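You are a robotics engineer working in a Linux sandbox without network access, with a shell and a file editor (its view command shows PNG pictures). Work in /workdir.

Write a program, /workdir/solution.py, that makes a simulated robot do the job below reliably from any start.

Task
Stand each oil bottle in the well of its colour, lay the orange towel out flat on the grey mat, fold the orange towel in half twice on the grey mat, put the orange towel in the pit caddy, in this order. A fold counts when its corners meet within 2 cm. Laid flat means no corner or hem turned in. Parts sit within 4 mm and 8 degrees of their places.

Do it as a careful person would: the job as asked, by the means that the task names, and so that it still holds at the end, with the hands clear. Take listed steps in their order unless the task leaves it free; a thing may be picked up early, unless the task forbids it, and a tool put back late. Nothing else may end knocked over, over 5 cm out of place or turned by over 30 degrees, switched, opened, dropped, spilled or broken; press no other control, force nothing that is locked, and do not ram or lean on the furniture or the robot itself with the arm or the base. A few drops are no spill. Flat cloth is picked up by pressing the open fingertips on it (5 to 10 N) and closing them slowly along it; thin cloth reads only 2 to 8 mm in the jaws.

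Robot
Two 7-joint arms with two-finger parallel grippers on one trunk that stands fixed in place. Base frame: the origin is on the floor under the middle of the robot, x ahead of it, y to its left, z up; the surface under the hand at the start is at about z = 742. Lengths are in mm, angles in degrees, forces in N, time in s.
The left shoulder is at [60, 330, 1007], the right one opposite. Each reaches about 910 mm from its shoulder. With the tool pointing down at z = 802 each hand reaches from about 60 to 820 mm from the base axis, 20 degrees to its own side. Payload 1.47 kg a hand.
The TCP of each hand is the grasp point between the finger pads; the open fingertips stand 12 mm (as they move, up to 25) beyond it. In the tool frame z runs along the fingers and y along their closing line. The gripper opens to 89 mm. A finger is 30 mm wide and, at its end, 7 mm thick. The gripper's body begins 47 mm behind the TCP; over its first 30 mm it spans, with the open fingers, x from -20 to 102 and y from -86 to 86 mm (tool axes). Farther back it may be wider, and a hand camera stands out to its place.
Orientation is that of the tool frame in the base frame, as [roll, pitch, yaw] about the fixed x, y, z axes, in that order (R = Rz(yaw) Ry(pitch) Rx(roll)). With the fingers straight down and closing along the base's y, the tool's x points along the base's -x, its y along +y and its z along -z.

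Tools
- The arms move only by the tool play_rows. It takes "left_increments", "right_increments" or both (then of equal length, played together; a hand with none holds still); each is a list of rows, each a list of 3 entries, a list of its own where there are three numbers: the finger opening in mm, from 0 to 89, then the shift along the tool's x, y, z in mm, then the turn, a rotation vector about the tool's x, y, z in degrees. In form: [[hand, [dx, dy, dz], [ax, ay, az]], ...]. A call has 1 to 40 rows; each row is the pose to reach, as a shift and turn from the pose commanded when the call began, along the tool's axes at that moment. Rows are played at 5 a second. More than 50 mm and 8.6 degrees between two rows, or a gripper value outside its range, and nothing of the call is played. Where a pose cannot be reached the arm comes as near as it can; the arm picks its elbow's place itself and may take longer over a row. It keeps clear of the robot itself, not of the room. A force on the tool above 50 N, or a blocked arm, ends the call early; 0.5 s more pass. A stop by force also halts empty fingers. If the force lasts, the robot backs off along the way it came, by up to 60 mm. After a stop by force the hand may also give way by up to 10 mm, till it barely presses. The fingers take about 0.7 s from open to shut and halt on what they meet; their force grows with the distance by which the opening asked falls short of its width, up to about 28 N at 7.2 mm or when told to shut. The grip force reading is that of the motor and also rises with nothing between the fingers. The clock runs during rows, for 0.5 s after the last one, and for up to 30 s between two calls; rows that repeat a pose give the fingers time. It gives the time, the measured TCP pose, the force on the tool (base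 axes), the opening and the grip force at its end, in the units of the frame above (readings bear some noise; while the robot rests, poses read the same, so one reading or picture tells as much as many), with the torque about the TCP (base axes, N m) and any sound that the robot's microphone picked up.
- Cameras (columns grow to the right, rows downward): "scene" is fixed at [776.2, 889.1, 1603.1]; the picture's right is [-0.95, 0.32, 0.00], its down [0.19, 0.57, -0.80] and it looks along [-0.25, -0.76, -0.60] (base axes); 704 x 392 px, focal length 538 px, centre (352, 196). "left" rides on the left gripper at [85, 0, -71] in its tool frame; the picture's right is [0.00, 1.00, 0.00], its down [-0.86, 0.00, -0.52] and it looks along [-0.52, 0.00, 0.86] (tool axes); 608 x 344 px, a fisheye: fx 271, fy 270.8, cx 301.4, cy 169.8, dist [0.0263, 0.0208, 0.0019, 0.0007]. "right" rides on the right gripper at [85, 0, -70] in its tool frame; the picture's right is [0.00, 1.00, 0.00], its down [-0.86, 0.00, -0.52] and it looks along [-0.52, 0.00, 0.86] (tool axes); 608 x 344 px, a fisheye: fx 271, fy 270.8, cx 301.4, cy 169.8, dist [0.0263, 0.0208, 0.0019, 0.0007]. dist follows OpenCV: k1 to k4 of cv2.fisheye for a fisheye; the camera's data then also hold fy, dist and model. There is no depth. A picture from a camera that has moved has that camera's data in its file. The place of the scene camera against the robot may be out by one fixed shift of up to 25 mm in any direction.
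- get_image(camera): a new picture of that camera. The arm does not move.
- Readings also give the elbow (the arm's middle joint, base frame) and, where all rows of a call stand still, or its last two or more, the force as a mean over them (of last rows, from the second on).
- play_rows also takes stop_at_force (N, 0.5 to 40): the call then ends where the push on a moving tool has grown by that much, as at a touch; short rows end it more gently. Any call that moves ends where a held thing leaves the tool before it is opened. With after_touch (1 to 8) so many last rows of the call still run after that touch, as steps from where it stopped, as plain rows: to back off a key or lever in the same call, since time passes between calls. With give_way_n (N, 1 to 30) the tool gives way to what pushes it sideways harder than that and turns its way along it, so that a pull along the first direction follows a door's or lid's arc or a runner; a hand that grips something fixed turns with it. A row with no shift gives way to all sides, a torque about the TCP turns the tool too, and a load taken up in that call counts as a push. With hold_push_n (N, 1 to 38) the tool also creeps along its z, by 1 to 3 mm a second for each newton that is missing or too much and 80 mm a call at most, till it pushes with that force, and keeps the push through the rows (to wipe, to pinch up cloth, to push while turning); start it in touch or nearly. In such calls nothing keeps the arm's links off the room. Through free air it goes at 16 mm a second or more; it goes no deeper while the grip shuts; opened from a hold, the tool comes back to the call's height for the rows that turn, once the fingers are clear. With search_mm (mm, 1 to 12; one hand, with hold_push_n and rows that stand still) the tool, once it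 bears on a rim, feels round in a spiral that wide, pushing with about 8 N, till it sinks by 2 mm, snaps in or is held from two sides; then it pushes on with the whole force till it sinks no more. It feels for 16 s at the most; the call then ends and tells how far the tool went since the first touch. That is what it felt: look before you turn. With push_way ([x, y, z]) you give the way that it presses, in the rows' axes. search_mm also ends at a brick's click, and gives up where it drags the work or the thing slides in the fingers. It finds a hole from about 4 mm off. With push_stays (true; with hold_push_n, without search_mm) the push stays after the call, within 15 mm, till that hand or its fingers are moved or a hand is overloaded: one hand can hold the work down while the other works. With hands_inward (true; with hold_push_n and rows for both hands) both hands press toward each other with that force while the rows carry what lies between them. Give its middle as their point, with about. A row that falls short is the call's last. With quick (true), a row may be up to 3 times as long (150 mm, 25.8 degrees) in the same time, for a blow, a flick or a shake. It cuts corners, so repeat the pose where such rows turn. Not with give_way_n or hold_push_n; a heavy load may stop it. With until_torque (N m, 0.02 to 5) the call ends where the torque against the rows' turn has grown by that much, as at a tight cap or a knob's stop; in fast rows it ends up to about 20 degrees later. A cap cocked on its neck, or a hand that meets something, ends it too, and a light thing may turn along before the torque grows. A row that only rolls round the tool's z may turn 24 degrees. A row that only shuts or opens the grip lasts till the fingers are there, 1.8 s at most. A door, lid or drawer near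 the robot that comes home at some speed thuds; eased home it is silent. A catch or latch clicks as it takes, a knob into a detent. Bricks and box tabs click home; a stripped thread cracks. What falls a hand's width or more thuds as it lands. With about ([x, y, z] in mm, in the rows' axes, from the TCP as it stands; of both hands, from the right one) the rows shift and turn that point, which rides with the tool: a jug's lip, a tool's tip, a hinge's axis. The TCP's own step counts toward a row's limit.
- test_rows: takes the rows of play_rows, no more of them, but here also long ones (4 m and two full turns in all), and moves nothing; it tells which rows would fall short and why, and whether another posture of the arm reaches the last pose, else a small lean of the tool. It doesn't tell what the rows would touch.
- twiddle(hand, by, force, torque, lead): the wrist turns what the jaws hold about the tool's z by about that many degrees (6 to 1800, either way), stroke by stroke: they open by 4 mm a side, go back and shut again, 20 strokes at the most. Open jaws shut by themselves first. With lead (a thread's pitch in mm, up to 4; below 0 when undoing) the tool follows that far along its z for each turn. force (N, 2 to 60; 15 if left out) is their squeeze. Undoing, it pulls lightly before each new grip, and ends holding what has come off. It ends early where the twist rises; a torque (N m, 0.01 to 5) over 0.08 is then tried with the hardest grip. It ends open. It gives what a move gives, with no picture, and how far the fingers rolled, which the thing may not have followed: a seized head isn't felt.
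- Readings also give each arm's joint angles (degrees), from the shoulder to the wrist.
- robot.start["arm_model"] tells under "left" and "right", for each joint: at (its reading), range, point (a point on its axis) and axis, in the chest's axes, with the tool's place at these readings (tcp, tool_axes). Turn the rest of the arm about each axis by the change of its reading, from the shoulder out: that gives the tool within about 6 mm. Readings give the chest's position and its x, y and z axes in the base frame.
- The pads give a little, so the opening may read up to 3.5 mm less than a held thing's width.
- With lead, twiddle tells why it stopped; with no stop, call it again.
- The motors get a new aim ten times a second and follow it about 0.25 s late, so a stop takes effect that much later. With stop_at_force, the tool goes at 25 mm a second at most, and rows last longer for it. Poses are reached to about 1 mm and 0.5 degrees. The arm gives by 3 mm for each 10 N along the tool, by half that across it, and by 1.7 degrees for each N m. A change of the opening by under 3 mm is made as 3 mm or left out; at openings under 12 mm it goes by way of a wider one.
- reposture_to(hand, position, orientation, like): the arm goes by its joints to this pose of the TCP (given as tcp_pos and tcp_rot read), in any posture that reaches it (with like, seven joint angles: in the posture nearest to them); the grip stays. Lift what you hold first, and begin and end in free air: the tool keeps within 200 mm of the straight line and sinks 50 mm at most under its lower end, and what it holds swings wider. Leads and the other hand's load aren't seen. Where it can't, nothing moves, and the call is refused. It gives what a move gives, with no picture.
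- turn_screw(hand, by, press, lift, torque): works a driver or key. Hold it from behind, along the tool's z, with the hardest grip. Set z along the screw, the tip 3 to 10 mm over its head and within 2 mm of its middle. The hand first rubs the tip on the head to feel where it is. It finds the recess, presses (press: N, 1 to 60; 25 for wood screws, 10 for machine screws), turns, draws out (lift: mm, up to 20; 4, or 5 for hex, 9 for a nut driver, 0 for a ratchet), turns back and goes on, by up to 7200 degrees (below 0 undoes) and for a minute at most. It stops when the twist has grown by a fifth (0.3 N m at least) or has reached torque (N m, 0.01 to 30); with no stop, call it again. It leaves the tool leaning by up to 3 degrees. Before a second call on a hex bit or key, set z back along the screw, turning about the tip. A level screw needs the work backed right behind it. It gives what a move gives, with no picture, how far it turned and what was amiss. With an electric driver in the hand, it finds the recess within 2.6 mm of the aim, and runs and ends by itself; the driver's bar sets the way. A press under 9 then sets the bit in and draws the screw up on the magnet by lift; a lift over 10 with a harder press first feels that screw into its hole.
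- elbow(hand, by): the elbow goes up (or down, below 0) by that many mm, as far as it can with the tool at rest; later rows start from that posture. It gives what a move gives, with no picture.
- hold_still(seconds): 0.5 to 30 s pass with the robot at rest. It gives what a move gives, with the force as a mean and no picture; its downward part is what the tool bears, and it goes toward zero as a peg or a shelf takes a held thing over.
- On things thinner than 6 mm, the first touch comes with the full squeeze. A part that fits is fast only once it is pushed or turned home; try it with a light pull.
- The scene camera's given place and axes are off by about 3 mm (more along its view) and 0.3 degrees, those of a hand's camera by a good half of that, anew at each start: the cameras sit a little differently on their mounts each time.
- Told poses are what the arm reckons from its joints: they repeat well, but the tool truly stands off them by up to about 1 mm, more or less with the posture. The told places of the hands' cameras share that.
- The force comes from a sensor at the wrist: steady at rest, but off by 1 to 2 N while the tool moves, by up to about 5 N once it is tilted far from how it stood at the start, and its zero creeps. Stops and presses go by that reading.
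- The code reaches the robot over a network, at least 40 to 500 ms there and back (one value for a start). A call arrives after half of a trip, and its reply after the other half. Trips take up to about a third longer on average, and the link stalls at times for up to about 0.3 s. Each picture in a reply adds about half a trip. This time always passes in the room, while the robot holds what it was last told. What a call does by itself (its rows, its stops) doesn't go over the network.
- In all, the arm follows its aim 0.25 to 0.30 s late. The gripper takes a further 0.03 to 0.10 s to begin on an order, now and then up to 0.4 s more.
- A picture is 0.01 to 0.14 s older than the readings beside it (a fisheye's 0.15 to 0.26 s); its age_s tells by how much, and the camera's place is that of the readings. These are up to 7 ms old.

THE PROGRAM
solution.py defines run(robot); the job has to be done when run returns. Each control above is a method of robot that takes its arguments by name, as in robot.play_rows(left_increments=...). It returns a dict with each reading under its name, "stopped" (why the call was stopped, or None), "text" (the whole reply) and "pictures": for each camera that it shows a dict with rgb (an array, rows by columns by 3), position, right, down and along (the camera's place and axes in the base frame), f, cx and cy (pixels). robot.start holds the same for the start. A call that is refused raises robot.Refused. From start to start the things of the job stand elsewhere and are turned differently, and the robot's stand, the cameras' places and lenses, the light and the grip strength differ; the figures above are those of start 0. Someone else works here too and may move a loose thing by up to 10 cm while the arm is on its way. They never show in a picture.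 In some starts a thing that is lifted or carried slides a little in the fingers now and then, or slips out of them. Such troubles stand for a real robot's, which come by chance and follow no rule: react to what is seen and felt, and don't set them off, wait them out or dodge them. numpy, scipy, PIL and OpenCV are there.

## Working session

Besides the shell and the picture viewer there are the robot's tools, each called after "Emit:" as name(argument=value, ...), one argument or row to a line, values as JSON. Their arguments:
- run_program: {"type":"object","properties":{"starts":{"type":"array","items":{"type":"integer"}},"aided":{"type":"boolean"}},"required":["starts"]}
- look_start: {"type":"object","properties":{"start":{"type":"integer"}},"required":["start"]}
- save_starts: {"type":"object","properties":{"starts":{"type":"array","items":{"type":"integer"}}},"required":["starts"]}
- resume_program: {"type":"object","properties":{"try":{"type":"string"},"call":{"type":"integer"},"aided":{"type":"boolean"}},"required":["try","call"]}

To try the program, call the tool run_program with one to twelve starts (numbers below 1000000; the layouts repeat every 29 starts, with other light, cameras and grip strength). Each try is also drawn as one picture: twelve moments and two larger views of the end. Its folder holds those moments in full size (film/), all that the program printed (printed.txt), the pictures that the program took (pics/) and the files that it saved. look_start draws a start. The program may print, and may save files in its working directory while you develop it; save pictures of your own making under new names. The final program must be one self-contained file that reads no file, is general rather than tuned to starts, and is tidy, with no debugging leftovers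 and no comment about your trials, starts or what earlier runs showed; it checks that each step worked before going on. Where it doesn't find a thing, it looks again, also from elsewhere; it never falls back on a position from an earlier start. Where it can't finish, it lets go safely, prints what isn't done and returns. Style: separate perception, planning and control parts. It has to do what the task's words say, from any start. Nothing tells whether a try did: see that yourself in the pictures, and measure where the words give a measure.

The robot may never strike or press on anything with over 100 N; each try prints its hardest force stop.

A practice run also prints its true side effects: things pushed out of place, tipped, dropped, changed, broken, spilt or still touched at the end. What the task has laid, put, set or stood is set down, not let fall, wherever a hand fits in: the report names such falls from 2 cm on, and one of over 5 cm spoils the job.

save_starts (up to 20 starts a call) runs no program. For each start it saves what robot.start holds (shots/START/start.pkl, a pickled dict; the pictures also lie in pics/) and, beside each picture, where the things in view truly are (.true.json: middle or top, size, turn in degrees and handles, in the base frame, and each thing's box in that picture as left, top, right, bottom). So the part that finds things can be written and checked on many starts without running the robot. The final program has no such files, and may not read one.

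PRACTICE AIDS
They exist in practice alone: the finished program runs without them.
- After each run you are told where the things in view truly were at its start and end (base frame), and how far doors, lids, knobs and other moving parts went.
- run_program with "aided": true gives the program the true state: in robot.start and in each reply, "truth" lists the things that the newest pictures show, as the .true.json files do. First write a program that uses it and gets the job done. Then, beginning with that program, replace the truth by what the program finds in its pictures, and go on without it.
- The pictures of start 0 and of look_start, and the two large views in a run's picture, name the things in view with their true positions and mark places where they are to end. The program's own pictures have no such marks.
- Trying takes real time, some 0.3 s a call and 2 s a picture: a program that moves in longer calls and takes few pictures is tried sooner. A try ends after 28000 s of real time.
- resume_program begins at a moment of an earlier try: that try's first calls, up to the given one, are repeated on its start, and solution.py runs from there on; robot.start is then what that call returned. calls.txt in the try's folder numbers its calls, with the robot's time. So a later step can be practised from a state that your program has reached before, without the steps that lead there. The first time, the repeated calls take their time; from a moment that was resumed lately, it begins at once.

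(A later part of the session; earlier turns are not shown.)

```bash
cd /workdir; cat src/b_see.py src/b_see2.py
```

```text
# ======================================================================================
# Perception
# ======================================================================================

def gripper_mask(picture, tool):
    """Pixels that the hand's own fingers and body may cover."""
    half = tool.grip / 2
    reach = TIP - 13.0 * (tool.grip / OPEN) ** 3
    boxes = [((-22, 24), (-70, 70), (-75, -50))]
    for side in (-1, 1):
        boxes.append(((-17, 17), (side * (half - 3), side * (half + 12)), (-25, reach + 3)))
        boxes.append(((-17, 19), (side * (half - 3), side * (half + 24)), (-50, reach - 32)))
    mask = np.zeros(picture["rgb"].shape[:2], np.uint8)
    for xs, ys, zs in boxes:
        points = [(x, y, z) for x in xs for y in np.linspace(*ys, 5) for z in zs]
        pixels = project(picture, tool.pos + rotation(tool).apply(points))
        cv2.fillConvexPoly(mask, cv2.convexHull(np.int32(np.clip(pixels, -2000, 2000))), 1)
    return mask


def sample(picture, points):
    """Colours (0 to 1) at a grid of points, and where the camera really sees them."""
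    pixels = project(picture, points).astype(np.float32)
    columns, rows = pixels[..., 0], pixels[..., 1]
    rgb = cv2.remap(picture["rgb"], columns, rows, cv2.INTER_LINEAR).astype(np.float32) / 255
    seen = cv2.remap(1 - picture["covered"], columns, rows, cv2.INTER_NEAREST) > 0
    seen &= np.hypot(columns - picture["cx"], rows - picture["cy"]) < 1.13 * picture["f"]
    return rgb, seen


class Plan:
    """A picture laid out on a level plane; rows run along x and columns along y."""

    def __init__(self, picture, middle, half, z, step):
        self.step, self.z = step, z
        half = np.broadcast_to(half, 2)
        self.origin = np.asarray(middle, float)[:2] - half
        x, y = np.meshgrid(*[o + np.arange(0, 2 * h + step / 2, step)
                             for o, h in zip(self.origin, half)], indexing="ij")
        self.xy = np.dstack([x, y])
        self.rgb, self.seen = sample(picture, np.dstack([x, y, np.full_like(x, z)]))
        self.hue, self.saturation, self.value = cv2.split(cv2.cvtColor(self.rgb, cv2.COLOR_RGB2HSV))

    def place(self, row, column):
        return self.origin + self.step * np.array([row, column], float)

    def at(self, layer, xy):
        """Values of a layer at places; 0 off the plan."""
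        index = (np.asarray(xy, float).reshape(1, -1, 2) - self.origin) / self.step
        index = index.astype(np.float32)
        values = cv2.remap(np.float32(layer), index[..., 1], index[..., 0], cv2.INTER_LINEAR)
        return values.reshape(np.shape(xy)[:-1])

    def disc(self, radius):
        size = 2 * int(round(radius / self.step)) + 1
        return cv2.getStructuringElement(cv2.MORPH_ELLIPSE, (size, size))

    def coloured(self, colour):
        least = 0.55 if colour == "yellow" else 0.38
        width = 11.0 if colour in ("red", "yellow") else 28.0
        return ((np.abs(wrap(self.hue - HUES[colour])) < width) & (self.saturation > least)
                & (self.value > 0.06) & self.seen)


def circle(radius, count=24):
    return radius * np.array([way(a) for a in np.arange(count) * 360.0 / count])


# -------------------------------------------------------------------- bottles and caddy

Ring = namedtuple("Ring", "xy colour")


def band_kernel(step, inner, outer, facing=0.0, span=180.0):
    """Averages over a ring, or over its arc within `span` of a heading."""
    size = int(np.ceil(outer / step)) + 1
    x, y = np.mgrid[-size:size + 1, -size:size + 1] * step
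    r = np.hypot(x, y)
    kernel = np.clip((outer - r) / step + 0.5, 0, 1) * np.clip((r - inner) / step + 0.5, 0, 1)
    kernel *= np.abs(wrap(np.degrees(np.arctan2(y, x)) - facing)) <= span
    return np.float32(kernel / kernel.sum())


def fit_circle(plan, layer, near, slack, high, low, facing=0.0, span=180.0):
    """The centre round which a layer is high between one pair of radii and low between another,
    and by how much."""
    fit = (cv2.filter2D(layer, -1, band_kernel(plan.step, *high, facing, span))
           - cv2.filter2D(layer, -1, band_kernel(plan.step, *low, facing, span)))
    fit[np.linalg.norm(plan.xy - near, axis=2) > slack] = -1.0
    weight = np.maximum(fit - 0.93 * fit.max(), 0)
    if not weight.any():
        return near, 0.0
    return (plan.xy * weight[..., None]).sum((0, 1)) / weight.sum(), float(fit.max())


def centre_ring(picture, xy):
    """The exact middle of a bright ring round a dark hole that lies near xy."""
    plan = Plan(picture, xy, 24.0, RIM, 0.4)
    value = np.minimum(plan.value, np.percentile(plan.at(plan.value, xy + circle(15.3)), 60))
    return fit_circle(plan, value, xy, 5.0, (14.0, 16.6), (10.0, 12.6))[0]


def miss_of_foot(picture, foot, well, colour):
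    """How far a held bottle, just over its well, has to move to line up with it.

    Its foot and the ring are measured in one picture, so the camera's own errors cancel.
    """
    facing = heading(picture["position"][:2] - well)
    plan = Plan(picture, foot, 30.0, foot[2], 0.3)
    white = plan.rgb.min(2)
    white = np.minimum(white / max(np.median(plan.at(white, foot[:2] + circle(5.0))), 0.05), 0.8)
    foot, edge = fit_circle(plan, white, foot[:2], 10.0, (11.5, 13.0), (13.0, 14.5), facing, 75.0)
    plan = Plan(picture, well, 28.0, RIM, 0.3)
    paint = np.float32(plan.saturation * plan.value * (np.abs(wrap(plan.hue - HUES[colour])) < 25))
    ring, clear = fit_circle(plan, paint, well, 6.0, (15.2, 17.0), (17.0, 18.8), facing, 70.0)
    if edge < 0.15:
        return None
    dbg('   foot',r1(foot),'ring',r1(ring-well),round(edge,2),round(clear,2))
    return (ring if clear > 0.03 else well) - foot + FOOT_HIDDEN * way(facing + 180.0)


def find_rings(picture, middle, half):
    """Empty wells. A ring that glare has bleached comes without a colour."""
    plan = Plan(picture, middle, half, RIM, 1.25)
    shade = np.log(plan.value + 0.04)
    arcs = np.sort([cv2.filter2D(shade, -1, band_kernel(plan.step, 14.0, 16.6, facing, 22.5))
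                    for facing in range(0, 360, 45)], axis=0)
    contrast = arcs[:3].mean(0) - cv2.filter2D(shade, -1, band_kernel(plan.step, -1.0, 11.5))
    contrast *= cv2.erode(np.uint8(plan.seen), plan.disc(12.0))
    peaks = (contrast > 0.6) & (contrast == cv2.dilate(contrast, plan.disc(14.0)))
    masks = {colour: plan.coloured(colour) for colour in HUES}
    rings = []
    for xy in plan.xy[peaks][np.argsort(-contrast[peaks])][:12]:
        xy = centre_ring(picture, xy)
        share = {c: plan.at(mask, xy + circle(15.3)).mean() for c, mask in masks.items()}
        colour = max(share, key=share.get)
        rings.append(Ring(xy, colour if share[colour] > 0.35 else None))
    return rings


def find_standing(picture, middle, half):
    """Places of upright bottles by colour: a coloured cap on a white shoulder."""
    plan = Plan(picture, middle, half, FLOOR + CAP_HEIGHT, 0.8)
    found = {}
    for colour in HUES:
        mask = cv2.morphologyEx(np.uint8(plan.coloured(colour)), cv2.MORPH_CLOSE, plan.disc(1.0))
        _, gaps, stats, _ = cv2.connectedComponentsWithStats(1 - mask)
        mask[stats[gaps, cv2.CC_STAT_AREA] * plan.step ** 2 < 110.0] = 1        # glare on the cap
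        mask = cv2.morphologyEx(mask, cv2.MORPH_OPEN, plan.disc(5.5))
        count, labels, stats, _ = cv2.connectedComponentsWithStats(mask)
        palest = 0.33
        for label in range(1, count):
            if not 170 < stats[label, cv2.CC_STAT_AREA] * plan.step ** 2 < 480:
                continue
            depth = cv2.distanceTransform(np.uint8(labels == label), cv2.DIST_L2, 5)
            depth = cv2.GaussianBlur(depth, (0, 0), 1.5)
            xy = plan.xy[depth > 0.85 * depth.max()].mean(0)
            facing = heading(picture["position"][:2] - xy)
            shoulder = [[*(xy + 12.0 * way(facing + a)), FLOOR + z]
                        for a in (-40, -20, 0, 20, 40) for z in (58.0, 63.0)]
            rgb, _ = sample(picture, np.array([shoulder]))
            tint = np.median(1 - rgb.min(2) / (rgb.max(2) + 1e-3))
            bright = np.median(rgb.max(2)) > 0.5 * plan.at(plan.value, xy + circle(5.0, 8)).mean()
            if tint < palest and bright and plan.at(plan.seen, xy + circle(11.0)).mean() > 0.8:
                palest, found[colour] = tint, xy
    return found


class Caddy(namedtuple("Caddy", "middle row side order")):
    """`middle` is the middle well, `row` the direction in which the wells follow `order`,
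    and `side` says whether the tray lies to the left (1) or right (-1) of that direction."""

    @property
    def inward(self):
        return self.side * left_of(self.row)

    @property
    def tray(self):
        return self.middle + WELLS_TO_TRAY * self.inward

    def well(self, colour):
        return self.middle + (self.order.index(colour) - 2) * WELL_PITCH * self.row

    def outline(self, margin=0.0):
        centre = self.middle + WELLS_TO_MIDDLE * self.inward
        long, short = np.array(CADDY_SIZE) / 2 + margin
        return np.array([centre + a * long * self.inward + b * short * self.row
                         for a, b in ((-1, -1), (-1, 1), (1, 1), (1, -1))])

    def distance(self, xy):
        """How far a place lies outside the caddy; below 0 inside it."""
        return -cv2.pointPolygonTest(np.float32(self.outline()), (float(xy[0]), float(xy[1])), True)


def fit_row(places, indices):
    """Middle and direction of the row of wells through places with known numbers."""
    places, along = np.array(places), (np.array(indices) - 2.0) * WELL_PITCH
    row = unit((along - along.mean()) @ (places - places.mean(0)))
    return places.mean(0) - along.mean() * row, row


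def find_row(rings):
    """Five rings in a row at the wells' pitch, in their order."""
    for first, last in combinations(rings, 2):
        if abs(norm(last.xy - first.xy) - 4 * WELL_PITCH) < 7:
            wanted = np.linspace(first.xy, last.xy, 5)
            row = [min(rings, key=lambda ring: norm(ring.xy - xy)) for xy in wanted]
            if all(norm(ring.xy - xy) < 3.5 for ring, xy in zip(row, wanted)):
                return row
    return None


def read_caddy(picture, row):
    """The caddy from its five empty wells; None if their colours can't be told."""
    named = [ring.colour for ring in row if ring.colour]
    if len(set(named)) < max(4, len(named)):
        return None
    spare = [colour for colour in HUES if colour not in named]
    order = tuple(ring.colour or spare[0] for ring in row)
    middle, direction = fit_row([ring.xy for ring in row], range(5))
    plan = Plan(picture, middle, 280.0, RIM - 10, 2.0)

    def wall_brightness(caddy):
        corners = caddy.outline(-3.0)
        walls = np.concatenate([np.linspace(corners[a], corners[b], 30)[6:]
                                for a, b in ((0, 3), (1, 2))])
        seen = plan.at(plan.seen, walls) > 0.9
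        return np.median(plan.at(plan.value, walls)[seen]) if seen.sum() > 8 else 1.0

    return min((Caddy(middle, direction, side, order) for side in (1, -1)), key=wall_brightness)


def refit_caddy(caddy, rings, bottles):
    """A known caddy's new place, from its empty wells and the bottles in the others."""
    marks = [(ring.xy, ring.colour) for ring in rings] + [(xy, c) for c, xy in bottles.items()]
    named = [(xy, caddy.order.index(colour)) for xy, colour in marks if colour]
    trials = [caddy]
    for (a, i), (b, j) in combinations(named, 2):
        if i != j and abs(norm(a - b) - abs(i - j) * WELL_PITCH) < 5:
            middle, row = fit_row([a, b], [i, j])
            trials.append(caddy._replace(middle=middle, row=row))
    best = []
    for trial in trials:
        hits = {}
        for xy, colour in marks:
            for index, name in enumerate(caddy.order):
                if colour in (name, None) and norm(xy - trial.well(name)) < 5:
                    hits.setdefault(index, xy)
        if len(hits) > len(best):
            best = hits
    if len(best) < 3:
        return None
    middle, row = fit_row(list(best.values()), list(best))
    return caddy._replace(middle=middle, row=row)


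# ------------------------------------------------------------------------ mat and towel

class Mat(namedtuple("Mat", "middle out")):
    """`out` runs along the mat's sides, away from the robot."""

    @property
    def left(self):
        return left_of(self.out)

    def place(self, depth, side):
        """The place `depth` behind the mat's front edge and `side` to the left of its middle."""
        return self.middle + (depth - MAT_SIZE[0] / 2) * self.out + side * self.left

    def depth(self, xy):
        return (xy - self.middle) @ self.out + MAT_SIZE[0] / 2

    def side(self, xy):
        return (xy - self.middle) @ self.left

    def margin(self, points):
        """How far the outermost of some points lies inside the mat."""
        offsets = np.abs((np.asarray(points) - self.middle) @ np.transpose([self.out, self.left]))
        return float((MAT_SIZE / 2 - offsets).min())


def find_mat(picture, middle):
    """The rectangle of the mat's size that is grey inside its edge and wood outside it."""
    plan = Plan(picture, middle, 600.0, TABLE, 3.0)
    red, _, blue = cv2.split(plan.rgb)
    warmth = np.clip(((red - blue) / (red + blue + 0.02) - 0.06) / 0.06, -1, 1) * plan.seen
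    grid = np.dstack(np.mgrid[-122:123, -122:123] * plan.step)
    best, mat = 0.3, None
    for angle in range(-44, 45, 2):
        axes = np.transpose([way(angle), way(angle + 90)])
        beyond = (np.abs(grid @ axes) - MAT_SIZE / 2).max(2)
        outside, inside = (beyond > 0) & (beyond < 15), (beyond < 0) & (beyond > -15)
        kernel = np.float32(outside / outside.sum() - inside / inside.sum()) / 2
        fit = cv2.filter2D(np.float32(warmth), -1, kernel, borderType=cv2.BORDER_CONSTANT)
        if fit.max() > best:
            best = fit.max()
            mat = Mat(plan.place(*np.unravel_index(fit.argmax(), fit.shape)), way(angle))
    return mat


Tip = namedtuple("Tip", "xy inward angle to_stripe index")
Edge = namedtuple("Edge", "length bulge stripe_off stripe_slant")
Edge.__doc__ = """A piece of the outline: how far it strays from its chord, how far from its middle
the stripe runs into it, and by how many degrees the stripe is out of square there."""


class Box(namedtuple("Box", "middle out depth width")):
    def place(self, depth, side):
        """The place so far behind the middle and to the left of it."""
        return self.middle + depth * self.out + side * left_of(self.out)

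    @property
    def corners(self):
        return np.array([self.place(a * self.depth / 2, b * self.width / 2)
                         for a, b in ((-1, 1), (-1, -1), (1, -1), (1, 1))])


def fit_line(points):
    """A point on the line through points, and its direction."""
    return points.mean(0), np.linalg.svd(points - points.mean(0), full_matrices=False)[2][0]


def crossing(a, b):
    return a[0] + a[1] * (left_of(b[1]) @ (b[0] - a[0])) / (left_of(b[1]) @ a[1])


class Cloth:
    """The towel's outline, counterclockwise with a point every PITCH mm."""

    PITCH = 2.0

    def __init__(self, plan, mask, white):
        contour = max(cv2.findContours(mask, cv2.RETR_EXTERNAL, cv2.CHAIN_APPROX_NONE)[0], key=len)
        points = plan.origin + plan.step * contour[:, 0, ::-1]
        points = np.mean([np.roll(points, k, 0) for k in range(-2, 3)], axis=0)
        if cv2.contourArea(np.float32(points), True) < 0:
            points = points[::-1]
        run = np.cumsum(np.linalg.norm(points - np.roll(points, 1, 0), axis=1))
        marks = np.arange(run[0], run[-1], self.PITCH)
        self.outline = np.transpose([np.interp(marks, run, column) for column in points.T])
        self.area = cv2.contourArea(np.float32(self.outline))
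        self.spread = self.area / (TOWEL_LENGTH * TOWEL_WIDTH)
        self.middle = plan.xy[mask > 0].mean(0)
        tangent = np.roll(self.outline, -3, 0) - np.roll(self.outline, 3, 0)
        normal = tangent[:, ::-1] * [-1, 1] / np.linalg.norm(tangent, axis=1)[:, None].clip(1e-6)
        self.stripe = plan.xy[cv2.erode(np.uint8(white), plan.disc(3.0)) > 0]
        self.whole = plan.at(plan.seen, self.outline - 5.0 * normal).min() > 0.5

    def run(self, first, last):
        """Indices of the outline from one index to another."""
        count = len(self.outline)
        return (first + np.arange((last - first) % count + 1)) % count

    def tips(self):
        """The corners of the outline, in their order along it."""
        ahead = np.roll(self.outline, -11, 0) - self.outline
        behind = np.roll(self.outline, 11, 0) - self.outline
        angles = np.degrees(np.arctan2(behind[:, 1], behind[:, 0])
                            - np.arctan2(ahead[:, 1], ahead[:, 0])) % 360
        least = np.min([np.roll(angles, k) for k in range(-9, 10)], axis=0)
        return [Tip(self.outline[i], unit(unit(ahead[i]) + unit(behind[i])), angles[i],
                    np.linalg.norm(self.stripe - self.outline[i], axis=1).min(initial=200.0), i)
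                for i in np.flatnonzero((angles == least) & (angles < 145))]

    def edge(self, first, second):
        """Describes the outline between two tips, taken the shorter way round."""
        points = self.outline[min(self.run(first.index, second.index),
                                  self.run(second.index, first.index), key=len)]
        along, length = unit(second.xy - first.xy), norm(second.xy - first.xy)
        bulge = np.abs((points - first.xy) @ left_of(along)).max()
        gaps = np.linalg.norm(self.stripe[:, None] - points[::3], axis=2).min(1, initial=99.0)
        if not (gaps < 8.0).any():
            return Edge(length, bulge, None, None)
        end = np.median(self.stripe[gaps < 8.0], axis=0)
        near = self.stripe[np.linalg.norm(self.stripe - end, axis=1) < 70.0]
        slant = np.degrees(np.arcsin(min(abs(unit(near.mean(0) - end) @ along), 1.0)))
        return Edge(length, bulge, (end - first.xy) @ along - length / 2, slant)

    def lengthwise(self, a, b):
        """How nearly (0 to 1) the stripe runs along the line between two places; 0 if it hardly shows."""
        if len(self.stripe) < 300:
            return 0.0
        middle, along = fit_line(self.stripe)
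        spreads = ((self.stripe - middle) @ np.transpose([along, left_of(along)])).std(0)
        return float(along @ unit(a - b)) ** 2 if spreads[0] > max(30.0, 2.2 * spreads[1]) else 0.0

    def is_flat(self):
        """Whether the outline has the towel's full size and four square corners."""
        box = self.box(way(0.0))
        tips = np.array([tip.xy for tip in self.tips() if tip.angle < 120.0] or [self.middle])
        gaps = np.linalg.norm(tips[:, None] - box.corners, axis=2).min(0)
        return (self.spread > 0.965 and gaps.max() < 24.0 and max(box.depth, box.width) > TOWEL_LENGTH
                and min(box.depth, box.width) > TOWEL_WIDTH - 7.0)

    def corners(self, box):
        """Where the lines along the four sides meet: near left, near right, far right, far left."""
        ends, lines = box.corners, []
        for start, end in zip(ends, np.roll(ends, -1, 0)):
            along, across = ((self.outline - start) @ axis for axis in (unit(end - start), left_of(unit(end - start))))
            lines.append(fit_line(self.outline[(np.abs(along / norm(end - start) - 0.5) < 0.36) & (np.abs(across) < 40.0)]))
        return np.array([crossing(lines[k - 1], lines[k]) for k in range(4)])

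    def stack(self, out):
        """Where the packet's outermost layers end at its far left corner, and the direction of its long sides."""
        box = self.box(out)
        near_left, _, far_right, far_left = self.corners(box)
        out = unit(unit(far_left - near_left) + left_of(unit(far_right - far_left)) + box.out)
        axes = np.array([out, left_of(out)])
        near = self.outline[np.linalg.norm(self.outline - far_left, axis=1) < 50.0]
        return ((near @ axes.T).max(0) - MARGIN) @ axes, out

    def side(self, xy, direction):
        """How far the outline lies from a place inside it, and the way that it runs there, clockwise."""
        ahead, beside = ((self.outline - xy) @ axis for axis in (direction, left_of(direction)))
        along = fit_line(self.outline[(ahead > 0.0) & (np.abs(beside) < 50.0)])[1]
        return np.median(ahead[(ahead > 0.0) & (np.abs(beside) < 20.0)]), along * np.sign(left_of(along) @ direction)

    def box(self, out):
        """The least rectangle round the outline; its `out` is the side nearest to that given."""
        angle = cv2.minAreaRect(np.float32(self.outline))[2]
        out = max((way(angle + 90 * k) for k in range(4)), key=lambda side: side @ out)
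        axes = np.array([out, left_of(out)])
        low, high = np.percentile(self.outline @ axes.T, [2, 98], axis=0)
        return Box((low + high) / 2 @ axes, out, *(high - low))


def find_towel(picture, middle, z=TABLE + 4.0):
    """The largest orange patch, with the white stripe that runs through it."""
    plan = Plan(picture, middle, 480.0, z, 1.25)
    red, green, _ = cv2.split(plan.rgb)
    tint = cv2.GaussianBlur((red - green) / (red + green + 0.04), (0, 0), 0.8)
    vivid = (tint > 0.175) & (plan.saturation > 0.55) & plan.seen
    core = np.uint8(vivid & (np.abs(plan.hue - 23.0) < 9.0))
    core = cv2.morphologyEx(core, cv2.MORPH_OPEN, plan.disc(4.0))
    count, labels = cv2.connectedComponents(cv2.dilate(core, plan.disc(22.0)))
    areas = np.bincount(labels[core > 0], minlength=count) * plan.step ** 2
    reds = np.bincount(labels[vivid & (np.abs(wrap(plan.hue)) < 8.0)], minlength=count)
    areas[reds * plan.step ** 2 > 0.15 * areas] = 0.0        # the tape gun's roll has a red hub
    if areas.max() < 9000.0:
        return None
    near = labels == areas.argmax()
    core = near & (core > 0)
    orange = near & (tint > 0.62 * np.median(tint[core])) & (plan.hue > 8.0) & (plan.hue < 40.0)
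    orange = cv2.morphologyEx(np.uint8(orange & plan.seen), cv2.MORPH_OPEN, plan.disc(2.5))
    between = cv2.morphologyEx(orange, cv2.MORPH_CLOSE, plan.disc(45.0)) > 0
    level = cv2.blur(green * core, (91, 91)) / cv2.blur(np.float32(core), (91, 91)).clip(1e-3)
    pale = plan.saturation < 0.3
    beside = np.uint8(pale & (green > 1.6 * level)) & cv2.dilate(orange, plan.disc(34.0))
    white = (between & pale & (green > 1.25 * level)) | (cv2.morphologyEx(beside, cv2.MORPH_OPEN, plan.disc(2.5)) > 0)
    mask = cv2.morphologyEx(orange | np.uint8(white), cv2.MORPH_CLOSE, plan.disc(4.0))
    return Cloth(plan, mask, white)
```

```bash
cd /workdir; cat src/c_plan.py src/c_plan2.py src/c_plan3.py
```

```text
# ======================================================================================
# Planning
# ======================================================================================

def bearing(hand, xy):
    """Heading from a hand's shoulder to a place."""
    return heading(np.asarray(xy)[:2] - SHOULDER[hand][:2])


def roll(hand, pose):
    """About the angle of the wrist's last joint; 0 with the camera away from the shoulder."""
    return wrap(pose.yaw - bearing(hand, pose.pos))


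def wrist_of(hand, pose):
    """The way from the shoulder to the wrist, and the tool's z."""
    axis = rotation(pose).apply([0.0, 0.0, 1.0])
    return pose.pos - WRIST_TO_TCP * axis - SHOULDER[hand], axis


def stretch(hand, pose):
    """How far the arm has to reach for a pose."""
    wrist, axis = wrist_of(hand, pose)
    return float(np.hypot(wrist @ axis, norm(np.cross(wrist, axis)) - WRIST_OFFSET))


def strain(hand, pose):
    """By how much the wrist is too far from the shoulder or too near to it."""
    return max(stretch(hand, pose) - EASY_STRETCH, ELBOW_ROOM - norm(wrist_of(hand, pose)[0][:2]), 0.0)


def easiest(hand, poses):
    """The first of some poses that doesn't strain the arm, or else the one that does so least."""
    strained = []
    for pose in poses:
        if not strain(hand, pose):
            return pose
        strained.append(pose)
    return min(strained, key=lambda pose: strain(hand, pose))


def within_reach(hand, pose):
    """Brings the fingertips to a pose's place, swung out or in just as far as the arm needs."""
    outward = way(bearing(hand, pose.pos))
    return easiest(hand, (by_fingertip(pose._replace(lean=pose.lean + extra * outward))
                          for extra in sorted(range(-36, 61, 3), key=abs)))


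def drawn_in(hand, pose, limit=FULL_STRETCH):
    """The pose, moved toward the shoulder just as far as the arm needs."""
    inward = -way(bearing(hand, pose.pos))
    while stretch(hand, pose) > limit:
        pose = shifted(pose, 3.0 * inward)
    return pose


def view_pose(hand, xy, height, yaw=None):
    """Puts the hand's camera over a place on the table, or as nearly over it as it gets."""
    outward = bearing(hand, xy)
    yaw = outward if yaw is None else yaw

    def tilted(extra):
        pose = pose_at(xy, TABLE, yaw, OPEN, CLEAR_VIEW * way(yaw) + extra * way(outward))
        ray = rotation(pose).apply([*way(CLEAR_VIEW) @ [[0.0, 0.0, 1.0], [-1.0, 0.0, 0.0]]])
        return pose._replace(pos=pose.pos + ray * height / ray[2] - rotation(pose).apply(CAMERA_IN_TOOL))

    return drawn_in(hand, easiest(hand, map(tilted, sorted(range(-20, 50, 2), key=abs))), EASY_STRETCH)


def rest_pose(hand):
    return pose_at((520.0, 400.0) if hand == "left" else (400.0, -450.0), 1080.0, 0.0, OPEN)


def blend(hand, a, b, share):
    """The pose part of the way from a to b; the wrist never rolls through its far side."""
    turn = roll(hand, b) - roll(hand, a) + wrap(bearing(hand, b.pos) - bearing(hand, a.pos))
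    return Pose(a.pos + (b.pos - a.pos) * share, a.yaw + turn * share,
                a.lean + (b.lean - a.lean) * share, a.grip + (b.grip - a.grip) * share)


def rows_needed(hand, a, b, step):
    turn = blend(hand, a, b, 1.0).yaw - a.yaw
    slant = np.radians(max(norm(a.lean), norm(b.lean)))
    angle = np.hypot(turn, norm(b.lean - a.lean)) * (1 + 0.35 * slant)
    return int(np.ceil(max(norm(b.pos - a.pos) / step, angle / 7.8, 1.0)))


# ------------------------------------------------------------------------------ bottles

Grip = namedtuple("Grip", "depth height width opening release turns pitches")
Grip.__doc__ = """Where a bottle is held: how far beyond the TCP and how high over its foot; its width there;
the openings for taking and leaving it; and the yaws against the row and the pitches that fit at a well."""
BY_BODY = Grip(0.0, 66.0, 26.0, 46.0, 42.0, (0.0, 180.0), range(0, 21, 5))
BY_CAP = Grip(17.0, 80.0, 18.0, 38.0, 26.0, (90.0, -90.0), range(15, 41, 5))
OVER_BOTTLES = BOTTLE_HEIGHT + 8.0      # lift that takes a held bottle over the others


class BottleGrasp(namedtuple("BottleGrasp", "grip pitch pick_yaw place_yaw")):
    def pose(self, xy, yaw, lift, opening):
        """The pose of the left hand round an upright bottle that is `lift` above the caddy's floor."""
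        z = FLOOR + self.grip.height + lift + (0.1 * self.pitch if self.grip is BY_BODY else 0.0)
        pose = pose_at(xy, z, yaw, opening, self.pitch * way(yaw))
        return pose._replace(pos=pose.pos - rotation(pose).apply([0.0, 0.0, self.grip.depth]))


def finger_room(xy, yaw, opening, others):
    """The clearance between open fingers round a bottle and other upright bottles."""
    offsets = np.abs((np.reshape(others, (-1, 2)) - xy) @ np.transpose([way(yaw), left_of(way(yaw))]))
    beyond = (offsets - [15.0, opening / 2 + 12.0]).clip(0)
    return np.linalg.norm(beyond, axis=1).min(initial=99.0) - BOTTLE_RADIUS


def plan_bottle(caddy, bottle, colour, others):
    """The most upright way to carry a bottle to its well.

    Fingers round its body have to close across the row, to pass the bottles beside it. Where the
    arm doesn't reach the row in that way, they hold the cap and close along the row.
    """
    well, options = caddy.well(colour), []
    for grip in (BY_BODY, BY_CAP):
        for pitch, turn, skew, aside in product(grip.pitches, grip.turns, (0, -10, 10), (0, -30, 30, -60, 60, 90)):
            yaw = heading(caddy.row) + turn + skew
            grasp = BottleGrasp(grip, pitch, (bearing("left", bottle) if pitch else yaw) + aside, yaw)
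            poses = grasp.pose(bottle, grasp.pick_yaw, OVER_BOTTLES, 0.0), grasp.pose(well, yaw, OVER_BOTTLES, 0.0)
            need, wrist = max(stretch("left", pose) for pose in poses), max(abs(roll("left", pose)) for pose in poses)
            cost = (pitch + 0.7 * abs(skew) + 0.05 * (wrist + abs(aside)) + 0.5 * max(wrist - 110.0, 0.0)
                    + 0.2 * max(need - EASY_STRETCH, 0.0) + 5.0 * max(need - FULL_STRETCH, 0.0) + 15.0 * (grip is BY_CAP)
                    + 4.0 * max(3.0 - finger_room(bottle, grasp.pick_yaw, grip.opening, others), 0.0))
            options.append((cost, grasp))
    return min(options, key=lambda entry: entry[0])[1]


# ---------------------------------------------------------------------------- clearances

Room = namedtuple("Room", "caddy mat")


def balls(hand, pose):
    """Centres and radii of balls that cover a hand, its wrist and its forearm."""
    finger = pose.grip / 2 + 2.0
    shape = np.array([[0, -finger, 5, 16], [0, finger, 5, 16], [0, -finger - 6, -28, 20],
                      [0, finger + 6, -28, 20], [0, -62, -66, 25], [0, 62, -66, 25],
                      [0, 0, -72, 32], [45, 0, -72, 27], [82, 0, -72, 26], [0, 0, -135, 50],
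                      [0, 0, -190, 50], [0, 0, -WRIST_TO_TCP, 60]], float)
    centres = pose.pos + rotation(pose).apply(shape[:, :3])
    back = [*-way(bearing(hand, centres[-1])), 0.35]
    forearm = centres[-1] + np.outer([76, 150, 225, 300], back)
    return np.vstack([centres, forearm]), np.append(shape[:, 3], [62.0] * 4)


def gap_between(poses):
    """The clearance between the two arms."""
    (a, a_radii), (b, b_radii) = (balls(hand, poses[hand]) for hand in HANDS)
    return float((np.linalg.norm(a[:, None] - b, axis=2) - a_radii[:, None] - b_radii).min())


def gap_to_room(caddy, hand, pose):
    """The clearance from an arm to the caddy and its bottles, and from all but the fingers to the table."""
    centres, radii = balls(hand, pose)
    offsets = (centres[:, :2] - caddy.middle) @ np.transpose([caddy.inward, caddy.row])
    to_walls = np.abs(offsets - [WELLS_TO_MIDDLE, 0.0]) - np.array(CADDY_SIZE) / 2
    to_bottles = np.abs(offsets) - [BOTTLE_RADIUS, 2 * WELL_PITCH + BOTTLE_RADIUS]
    gaps = [np.linalg.norm(np.column_stack([level, centres[:, 2] - top]).clip(0), axis=1) - radii
            for level, top in ((to_walls, RIM + 4.0), (to_bottles, FLOOR + BOTTLE_HEIGHT))]
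    return float(min(np.min(gaps), (centres[:, 2] - radii)[4:].min() - TABLE))


def least_gap(start, legs):
    """The least clearance between the arms on their way through poses."""
    poses, gaps = dict(start), []
    for leg in legs:
        gaps += [gap_between({h: blend(h, poses[h], leg.get(h, poses[h]), share) for h in HANDS})
                 for share in np.linspace(0.125, 1.0, 8)]
        poses.update(leg)
    return min(gaps)


def plan_travel(now, goals):
    """Legs that take the hands to their goals through free air without meeting each other."""
    ends = {**now, **goals}
    singly = [[{hand: goals[hand]} for hand in order if hand in goals] for order in (HANDS, HANDS[::-1])]
    aside = [[{a: rest_pose(a)}, {b: ends[b]}] + ([{a: goals[a]}] if a in goals else [])
             for a, b in (HANDS, HANDS[::-1]) if b in goals]
    apart = [[{hand: rest_pose(hand) for hand in HANDS}, goals]]
    options = [[goals]] + singly + aside + apart
    wanted = min(40.0, gap_between(now) - 1.0, gap_between(ends) - 1.0 if len(goals) == 2 else 40.0)
    return max(options, key=lambda legs: min(least_gap(now, legs), wanted))


def awkwardness(room, hand, pose):
    """The cost of a pose; over 10 where the arm can't take it or would come near something.

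    The farther the robot stands from the table, the less room its elbows have behind it.
    """
    too_near = max(225.0, -room.mat.depth(np.zeros(2)) - 60.0) - norm(wrist_of(hand, pose)[0][:2])
    return (norm(pose.lean) / 25.0 + (abs(roll(hand, pose)) / 150.0) ** 4
            + max(abs(roll(hand, pose)) - 145.0, 0.0) + max(too_near, 0.0) + max(too_near / 60.0 + 1.0, 0.0)
            + max(stretch(hand, pose) - FULL_STRETCH, 0.0)
            + 2.0 * max(12.0 - gap_to_room(room.caddy, hand, pose), 0.0)
            + 2.0 * max(RIGHT_LIMIT + 16.0 - room.mat.side(balls(hand, pose)[0][:2, :2]).min(), 0.0))


# --------------------------------------------------------------------- spreading the towel

class Pinch(namedtuple("Pinch", "pose slide")):
    """The open hand on the cloth, and the way that it slides while it shuts."""

    def shut(self, pressed):
        """Poses that shut the hand, given the one in which its open fingers press on the cloth."""
        return [shifted(pressed, self.slide)._replace(grip=0.0)]


class EdgePinch(namedtuple("EdgePinch", "pose inward grip")):
    """The inner finger stands still on the cloth while the outer one sweeps the edge up against it,
    to the opening `grip`. The hand leans further meanwhile, which keeps the outer finger on the mat."""

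    def shut(self, pressed):
        def half_gap(tilt, gap):
            level, upward = gap / 2 * way(tilt)
            return np.array([*(level * self.inward), upward])

        tilt = pressed.lean @ self.inward
        inner, lean = fingertip(pressed) + half_gap(tilt, pressed.grip), pressed.lean + SCOOP * self.inward
        return [by_fingertip(Pose(inner - half_gap(tilt + SCOOP, gap), pressed.yaw, lean, grip))
                for gap, grip in ((pressed.grip / 2, pressed.grip / 2), (9.0, self.grip))]


Hold = namedtuple("Hold", "places span stale")
Hold.__doc__ = "Where the hands let go, how far apart, and for how many rounds the towel has opened no more."


class Pair(namedtuple("Pair", "yaws span out slant")):
    """Two hands whose fingertips hold the towel `span` apart, across the heading `out`.

    `yaws` gives the yaw of each against that heading; they lean toward each other by `slant`.
    """

    def at(self, middle, z):
        left = left_of(way(self.out))
        return {hand: within_reach(hand, pose_at(middle + side * self.span / 2 * left, z,
                                                 self.out + self.yaws[hand], 0.0, -side * self.slant * left))
                for hand, side in zip(HANDS, (1.0, -1.0))}


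def pair_of(poses, slant=0.0):
    across = (fingertip(poses["left"]) - fingertip(poses["right"]))[:2]
    out = heading(across) - 90.0
    return Pair({hand: wrap(pose.yaw - out) for hand, pose in poses.items()}, norm(across), out, slant)


def middle_of(poses):
    return np.mean([fingertip(pose)[:2] for pose in poses.values()], axis=0)


def pinch_at(hand, xy, yaw, opening, slide=(0.0, 0.0), pitch=0.0):
    """A pinch with both fingertips on the table: for reach, it may only tip about its closing line."""
    outward = np.sign(way(yaw) @ way(bearing(hand, xy)))
    for extra in range(0, 31, 2):
        tilt = np.clip(pitch + outward * extra, -30.0, 30.0)
        pose = by_fingertip(pose_at(xy + np.clip(0.6 * tilt, -7.0, 7.0) * way(yaw), TABLE, yaw,
                                    opening, tilt * way(yaw)))
        if stretch(hand, pose) < EASY_STRETCH:
            break
    return Pinch(pose, np.array(slide, float))


def approach(pinches):
    """The poses from which the hands come down on the cloth."""
    return {hand: drawn_in(hand, shifted(pinch.pose, z=150.0)) for hand, pinch in pinches.items()}


def clear_side(room, front, length, width):
    """How far to the left of the mat's middle the towel can lie, clear of the caddy."""
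    wells = np.array([room.caddy.well(colour) for colour in room.caddy.order])
    for side in np.arange(200.0 - width / 2, width / 2 - 240.0, -5.0):
        hem = np.linspace(*(room.mat.place(front + depth, side + width / 2) for depth in (0.0, length)), 20)
        if (min(room.caddy.distance(xy) for xy in hem) > 30.0
                and np.linalg.norm(hem[:14, None] - wells, axis=2).min() > 90.0):
            break
    return float(side)


def plan_lift(mat, poses, slant):
    """Legs that lift the towel with both hands and bring it over the front of the mat."""
    middle, front = middle_of(poses), mat.place(110.0, 0.0)
    raised = {hand: drawn_in(hand, shifted(pose, z=170.0)._replace(grip=0.0)) for hand, pose in poses.items()}
    square = pair_of(poses, slant)._replace(out=heading(mat.out))
    return [raised, square.at((middle + front) / 2, CARRY), square.at(front, CARRY)]


def can_lift(mat, pinches, slant):
    """Whether both hands can pinch, lift and lay without meeting or winding a wrist round."""
    poses = {hand: pinch.pose for hand, pinch in pinches.items()}
    if gap_between(poses) < 18.0:
        return False
    legs = [poses] + plan_lift(mat, poses, slant)
    legs.append(pair_of(legs[-1], slant).at(mat.place(300.0, -40.0), TABLE + 30.0))
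    rolls = np.array([[roll(hand, leg[hand]) for hand in HANDS] for leg in legs])
    return (np.abs(rolls).max() < 148.0 and np.abs(np.diff(rolls, axis=0)).max() < 150.0
            and least_gap(approach(pinches), legs) > 18.0)


def straddles(room, hand, tip, inset):
    """Ways in which a hand can take a tip of the towel between its fingers, with their costs."""
    xy, opening = tip.xy + inset * tip.inward, 38.0 + inset
    for _ in range(12):
        fingers = xy + np.outer([-0.5, 0.5], opening * left_of(tip.inward))
        if room.mat.depth(fingers).min() < -12.0 or room.mat.side(fingers).min() < RIGHT_LIMIT + 20.0:
            xy, opening = xy + 3.0 * tip.inward, min(opening + 5.0, 86.0)
< truncated lines 310-322 >
...ptions = [pinch_at(hand, xy, heading(inward) + turn, 42.0, 16.0 * along, pitch)
               for turn, pitch in product((0.0, 180.0), (0.0, 13.0, -13.0, 24.0, -24.0))]
    return [(awkwardness(room, hand, pinch.pose), pinch) for pinch in options]


def doubt(tip):
    """True corners are mostly sharp, and the stripe runs far from them."""
    return max(tip.angle - 108.0, 0.0) / 8.0 + 2.0 * np.clip((60.0 - tip.to_stripe) / 30.0, 0.0, 1.0)


def promise(edge, lengthwise):
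    """What holding an edge by its ends is worth: a short hem most, part of a long hem least."""
    straight = np.clip((0.25 - edge.bulge / edge.length) / 0.15, 0.0, 1.0)
    worth = (1.5 * straight * (edge.length < 395.0) - max(220.0 - edge.length, 0.0) / 30.0
             + min(edge.length, 300.0) / 200.0 - 2.0 * lengthwise * (edge.length < 330.0))
    if edge.stripe_off is not None and edge.length < 290.0:
        worth += 3.0 * (np.clip((80.0 - abs(edge.stripe_off)) / 35.0, 0.0, 1.0) * (0.5 + 0.5 * straight)
                        * np.clip((50.0 - edge.stripe_slant) / 20.0, 0.0, 1.0))
    return worth


def repetition(last, left, right):
    """The cost of taking the towel once more in the way that has just led nowhere."""
    if last is None:
        return 0.0
    again = sum(np.linalg.norm(last.places - tip.xy, axis=1).min() < 75.0 for tip in (left, right))
    return 5.0 * (last.span > WIDE_HOLD and norm(left.xy - right.xy) > WIDE_HOLD) + 2.5 * last.stale * (again == 2)


def plan_tips(room, cloth, inset, last):
    """Pinches for both hands on the two most promising tips that they can take together."""
    tips, plans = cloth.tips(), []
    known = {(hand, tip.index): straddles(room, hand, tip, inset) for hand in HANDS for tip in tips}
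    for left, right in permutations(tips, 2):
        across = left.xy - right.xy
        if norm(across) < 125.0 or unit(across) @ room.mat.left < -0.35:
            continue
        options = [[(cost + 0.8, pinch) for cost, pinch in known[hand, tip.index]]
                   + hem_pinches(room, hand, tip, along)
                   for hand, tip, along in (("left", left, -unit(across)), ("right", right, unit(across)))]
        base = (doubt(left) + doubt(right) + repetition(last, left, right)
                - promise(cloth.edge(left, right), cloth.lengthwise(left.xy, right.xy)))
        base += 0.7 * (left_of(across) @ (left.inward + right.inward) > 0.0)
        plans += [(base + 0.4 * (cost + more), {"left": a, "right": b})
                  for (cost, a), (more, b) in product(*options) if max(cost, more) < 6.0]
    for cost, plan in sorted(plans, key=lambda entry: entry[0])[:3000]:
        if can_lift(room.mat, plan, TRAIL_SLANT):
            dbg('tips',[(r1(t.xy),round(t.angle)) for t in tips],round(cost,1))
            return plan
    return None


def plan_tip(room, cloth, inset):
    """A pinch for one hand on the likeliest corner."""
    options = [(doubt(tip) + cost + (hand == "left"), {hand: pinch}) for tip in cloth.tips() for hand in HANDS
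               for cost, pinch in straddles(room, hand, tip, inset)]
    options += [(6.0 + awkwardness(room, hand, pinch.pose), {hand: pinch}) for hand in HANDS
                for pinch in (pinch_at(hand, cloth.middle, yaw, 60.0) for yaw in range(0, 360, 45))]
    return min(options, key=lambda entry: entry[0])[1]


def plan_hem(room, cloth):
    """Pinches on the corners of a short hem that lies flat and doesn't face away from the robot."""
    for left, right in permutations(cloth.tips(), 2):
        edge, across = cloth.edge(left, right), unit(left.xy - right.xy)
        if (edge.stripe_off is None or not 222.0 < edge.length < 270.0 or edge.bulge > 12.0
                or abs(edge.stripe_off) > 28.0 or edge.stripe_slant > 8.0 or across @ room.mat.left < -0.3
                or left_of(across) @ left.inward > 0.0):
            continue
        options = hem_pinches(room, "left", left, -across), hem_pinches(room, "right", right, across)
        plans = [(cost + more, {"left": a, "right": b}) for (cost, a), (more, b) in product(*options)]
        for cost, plan in sorted(plans, key=lambda entry: entry[0]):
            if cost < 6.0 and can_lift(room.mat, plan, 0.0):
                return plan
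    return None


def plan_trail(room, pair):
    """Legs that draw the hanging towel away from the robot, so that its free end trails.

    A wide hold is laid askew, which turns one of the short hems toward the robot.
    """
    mat, low, options = room.mat, TABLE + 25.0, []
    hang = min(TOWEL_LENGTH * TOWEL_WIDTH / (pair.span + 45.0), TOWEL_LENGTH) - 15.0
    skew = TRAIL_SKEW if pair.span > WIDE_HOLD else 0.0
    for less, depth, side in product((0.0, 30.0, 60.0), (310.0, 285.0, 260.0), range(30, -101, -15)):
        laying = pair._replace(span=min(pair.span, 370.0) - less * (skew > 0.0), out=heading(mat.out) + skew)
        poses = laying.at(mat.place(depth, side), low)
        left, right = (fingertip(poses[hand])[:2] for hand in HANDS)
        faults = [-215.0 - mat.side(right), 55.0 - room.caddy.distance(left), norm(poses["left"].lean) - 42.0,
                  18.0 - gap_between(poses)]
        faults += [10.0 - gap_to_room(room.caddy, hand, pose._replace(grip=60.0)) for hand, pose in poses.items()]
        options.append((max(0.0, *faults), len(options), laying, depth, side))
        if not options[-1][0]:
            break
    fault, _, laying, depth, side = min(options)
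    first, touch = 15.0 + laying.span / 2 * np.sin(np.radians(skew)), TABLE + hang
    travel = depth - first
    half = max(touch - 0.4 * travel, low + 0.45 * (touch - low))
    stops = [(first - 25.0, CARRY), (first - 25.0, min(touch + 45.0, CARRY)), (first, touch + 10.0), (first + 0.55 * travel, half),
             (depth, max(half - 0.55 * travel, low + 10.0)), (depth, low + fault)]
    return [laying.at(mat.place(depth, side), z) for depth, z in stops]


def plan_lay(room, pair, length, width):
    """Legs that lay the towel flat toward the robot, and where its middle comes to lie."""
    front = FRONT if length > width else FRONT - 20.0
    side = clear_side(room, front, length, width)
    stops = ((length + 13.0, CARRY - TABLE), (length + 13.0, length - 2.0), (length - 69.0, length - 95.0),
             (105.0, 93.0), (15.0, 19.0), (-10.0, 5.0))
    return ([pair.at(room.mat.place(front + depth, side), TABLE + z) for depth, z in stops],
            room.mat.place(front + length / 2, side))


def plan_draw(mat, hand, pose):
    """Legs in which one hand lifts the towel and draws it out along the front of the mat."""
    toward, middle = (-1.0, 45.0) if hand == "right" else (1.0, 50.0)
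    stops = [(pose.pos[:2], max(pose.pos[2], TABLE + 200.0)), (mat.place(80.0, middle - 170.0 * toward), CARRY + 20.0),
             (mat.place(100.0, middle + 160.0 * toward), TABLE + 95.0), (mat.place(100.0, middle + 170.0 * toward), TABLE + 25.0)]
    wrist = np.clip(roll(hand, pose), -120.0, 120.0)
    return [{hand: within_reach(hand, pose_at(xy, z, bearing(hand, xy) + wrist, 0.0))} for xy, z in stops]


# ----------------------------------------------------------------------- folding the towel

def lies_ready(room, cloth):
    """Whether the flat towel lies lengthwise on the mat, where the hands can fold it."""
    box = cloth.box(room.mat.out)
    return (box.depth > box.width and box.out @ room.mat.out > 0.97 and room.mat.margin(cloth.outline) > 3.0
            and plan_halving(room, cloth) is not None)


def plan_halving(room, cloth):
    """Pinches that raise a ridge across the middle of the flat towel."""
    box = cloth.box(room.mat.out)
    corners = cloth.corners(box)
    middle, across = corners.mean(0), unit(3.0 * unit(corners[3] - corners[2]) + left_of(box.out))
    yaw = heading(sum(cloth.side(middle, side * across)[1] * side for side in (1.0, -1.0))) + 90.0 + P['phi']
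    options = []
    for hand, side in zip(HANDS, (1.0, -1.0)):
        xy = middle + side * (cloth.side(middle, side * across)[0] - 22.0) * across
        pinches = (pinch_at(hand, xy, yaw + turn, 44.0) for turn in (0.0, 180.0))
        options.append([(awkwardness(room, hand, pinch.pose), pinch) for pinch in pinches])
    plans = [(cost + more, {"left": a, "right": b}) for (cost, a), (more, b) in product(*options)
             if max(cost, more) < 6.0 and gap_between({"left": a.pose, "right": b.pose}) > 18.0]
    return min(plans, key=lambda entry: entry[0])[1] if plans else None


def plan_doubling(room, poses, leans):
    """Legs that lift the ridge till both halves hang, and legs that lay them down together.

    In the bend of the second fold the inner layer gains on the outer one. The left hand leans
    as the halves touch down; that shifts the upper half to the left, and so shares out that gain.
    """
    mat, pair, (far, side) = room.mat, pair_of(poses), packet_place(room)
    legs = []
    for depth, z, share in ((200.0, 198.0, 1.0), (160.0, 153.0, 1.0), (100.0, 98.0, 0.7), (20.0, 25.0, 0.2), (0.0, 8.0, 0.0)):
        legs.append({hand: within_reach(hand, pose_at(
            mat.place(far - PACKET[0] + 15.0 + depth, side + sign * pair.span / 2), TABLE + z,
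            heading(mat.out) + pair.yaws[hand], 0.0, share * lean * mat.out))
            for hand, sign, lean in zip(HANDS, (1.0, -1.0), leans)})
    return [pair.at(middle_of(poses), TABLE + 208.0), legs[0]], legs[1:]


def edge_pinch(xy, inward, bite, grip, turn, tilt, tip=0.0):
    """A pinch on all layers of an edge, with one finger beside it and one `bite` inside it.
    The hand leans inward by `tilt`, and along the edge by `tip`."""
    opening, lean = bite + BESIDE, tilt * inward + tip * left_of(inward)
    pose = pose_at(xy + (bite - opening / 2) * inward, TABLE, heading(inward) + turn, opening, lean)
    return EdgePinch(by_fingertip(pose), inward, grip)


def plan_turnover(corners):
    """The right hand's pinch on the doubled towel's right edge, and the legs that roll that edge
    over till its far corner lies on the left one.

    The hand stays low and leans far: the curved cloth is stiff enough to carry its corners.
    """
    near_left, near_right, far_right, far_left = corners
    out, bite = unit(far_right - near_right), 52.0
    over = left_of(out)
    start = far_right + MARGIN * over - PACKET[0] / 2 * out
    skew = 0.66 * (far_left - far_right) @ out + 6.4
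    end = ((near_left + far_left) / 2 - start) @ over + 0.23 * skew + 5.3 - bite
    pinch = edge_pinch(start, over, bite, 0.0, -90.0, 8.0)
    stops = ((bite + 4.0, 22.0, 10.0), (bite + 8.0, 40.0, 45.0), (bite + 30.0, 52.0, 62.0), (bite + 70.0, 58.0, 62.0),
             (end - 70.0, 54.0, 58.0), (end - 20.0, 44.0, 48.0), (end, 32.0, 42.0))
    return pinch, [{"right": by_fingertip(pose_at(start + along * (over + skew / end * out), TABLE + z,
                                                  pinch.pose.yaw, pinch.grip, -lean * over))} for along, z, lean in stops]


def plan_release(pose, opening):
    """Poses in which a leaning hand raises its upper finger and draws the lower one from under an edge."""
    aside = -unit(pose.lean)
    closing = rotation(pose).apply([0.0, 1.0, 0.0])
    opened = pose._replace(pos=pose.pos + (opening / 2 - 6.0) * np.sign(closing[2]) * closing, grip=opening)
    return [opened, shifted(opened, 40.0 * aside, 14.0)]


def corner_pinch(room, corner, out):
    """The left hand's pinch on the packet's far edge, next to the place where the four corners meet."""
    pinches = (edge_pinch(corner - 31.0 * left_of(out), -out, CORNER_BITE, GENTLE, turn, 11.0, tip)
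               for turn, tip in product((90.0, -90.0), (0.0, 4.0, 8.0)))
    turn = heading(room.caddy.inward) - heading(out)

    def cost(pinch):
        stowed = pose_at(room.caddy.tray + 50.0 * room.caddy.inward, TABLE, pinch.pose.yaw + turn, 0.0)
        poses = [pinch.pose] + pinch.shut(shifted(pinch.pose, z=6.0))
        return (max(awkwardness(room, "left", pose) for pose in poses) + abs(pinch.pose.lean @ left_of(out)) / 4.0
                + max(abs(roll("left", stowed)) - 135.0, 0.0) / 10.0)

    return min(((cost(pinch), pinch) for pinch in pinches), key=lambda entry: entry[0])


def packet_place(room):
    """Depth and side of a place for the doubled towel's far edge at which the hands have room to
    fold it again and to pick it up."""
    mat = room.mat

    def cost(place):
        far, side = place
        pinch, legs = plan_turnover(Box(mat.place(far - PACKET[0] / 2, side), mat.out, PACKET[0], TOWEL_WIDTH + 6.0).corners)
        folding = [pinch.pose] + [leg["right"] for leg in legs[-3:]] + plan_release(legs[-1]["right"], 30.0)
        folding += [pose_at(mat.place(far - PACKET[0] + 15.0, side - 105.0), TABLE + 30.0, 0.0, 0.0)]
        taking = corner_pinch(room, mat.place(far + 6.0, side + TOWEL_WIDTH / 2 + 15.0), mat.out)[0]
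        return (max(awkwardness(room, "right", pose) for pose in folding) + taking
                + abs(side - 40.0) / 100.0 + abs(FRONT + PACKET[0] - far) / 100.0)

    sides = np.arange(clear_side(room, FRONT, PACKET[0] + 30.0, TOWEL_WIDTH + 20.0), -96.0, -10.0)
    return min(product(PACKET[0] + FRONT + np.array([0.0, -22.0, 22.0]), sides), key=cost)


# ----------------------------------------------------------------------- stowing the towel

def over_packet(grip, out, turn, stops):
    """Legs of the left hand, which holds the packet near a corner, between that corner's place and the packet's middle."""
    return [{"left": within_reach("left", pose_at(grip - back * way(heading(out) + 20.0), TABLE + z,
                                                  heading(-out) + turn, GENTLE, -lean * out))} for back, z, lean in stops]


def plan_raising(grip, out, turn):
    """Legs that peel the packet off the mat, till it hangs higher than the bottles."""
    return over_packet(grip, out, turn, ((10.0, 70.0, 19.0), (50.0, 135.0, 14.0), (110.0, 240.0, 0.0), (110.0, 335.0, 0.0)))


def plan_lowering(grip, out, turn):
    """Legs that lay the hanging packet down, with the hand ending just over a place."""
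    return over_packet(grip, out, turn, ((110.0, 335.0, 0.0), (125.0, 202.0, 0.0), (122.0, 177.0, 0.0), (88.0, 120.0, 0.0),
                                         (45.0, 72.0, 0.0), (12.0, 36.0, 0.0), (0.0, 24.0, 0.0)))


def plan_fetch(caddy, cloth):
    """A pinch for the left hand on a towel that lies in the tray, clear of the walls and the bottles."""
    axes = np.array([caddy.inward, left_of(caddy.inward)])
    inside = cloth.outline + 45.0 * np.array([unit(cloth.middle - xy) for xy in cloth.outline])
    offsets = (inside - caddy.tray) @ axes.T
    best = offsets[np.linalg.norm(offsets - [60.0, 30.0], axis=1).argmin()]
    xy = caddy.tray + np.clip(best, [-10.0, -45.0], [70.0, 45.0]) @ axes
    pinches = (pinch_at("left", xy, heading(caddy.inward) + turn, 36.0) for turn in (0.0, 90.0, -90.0, 180.0))
    return {"left": min(pinches, key=lambda pinch: abs(roll("left", pinch.pose)))}
```

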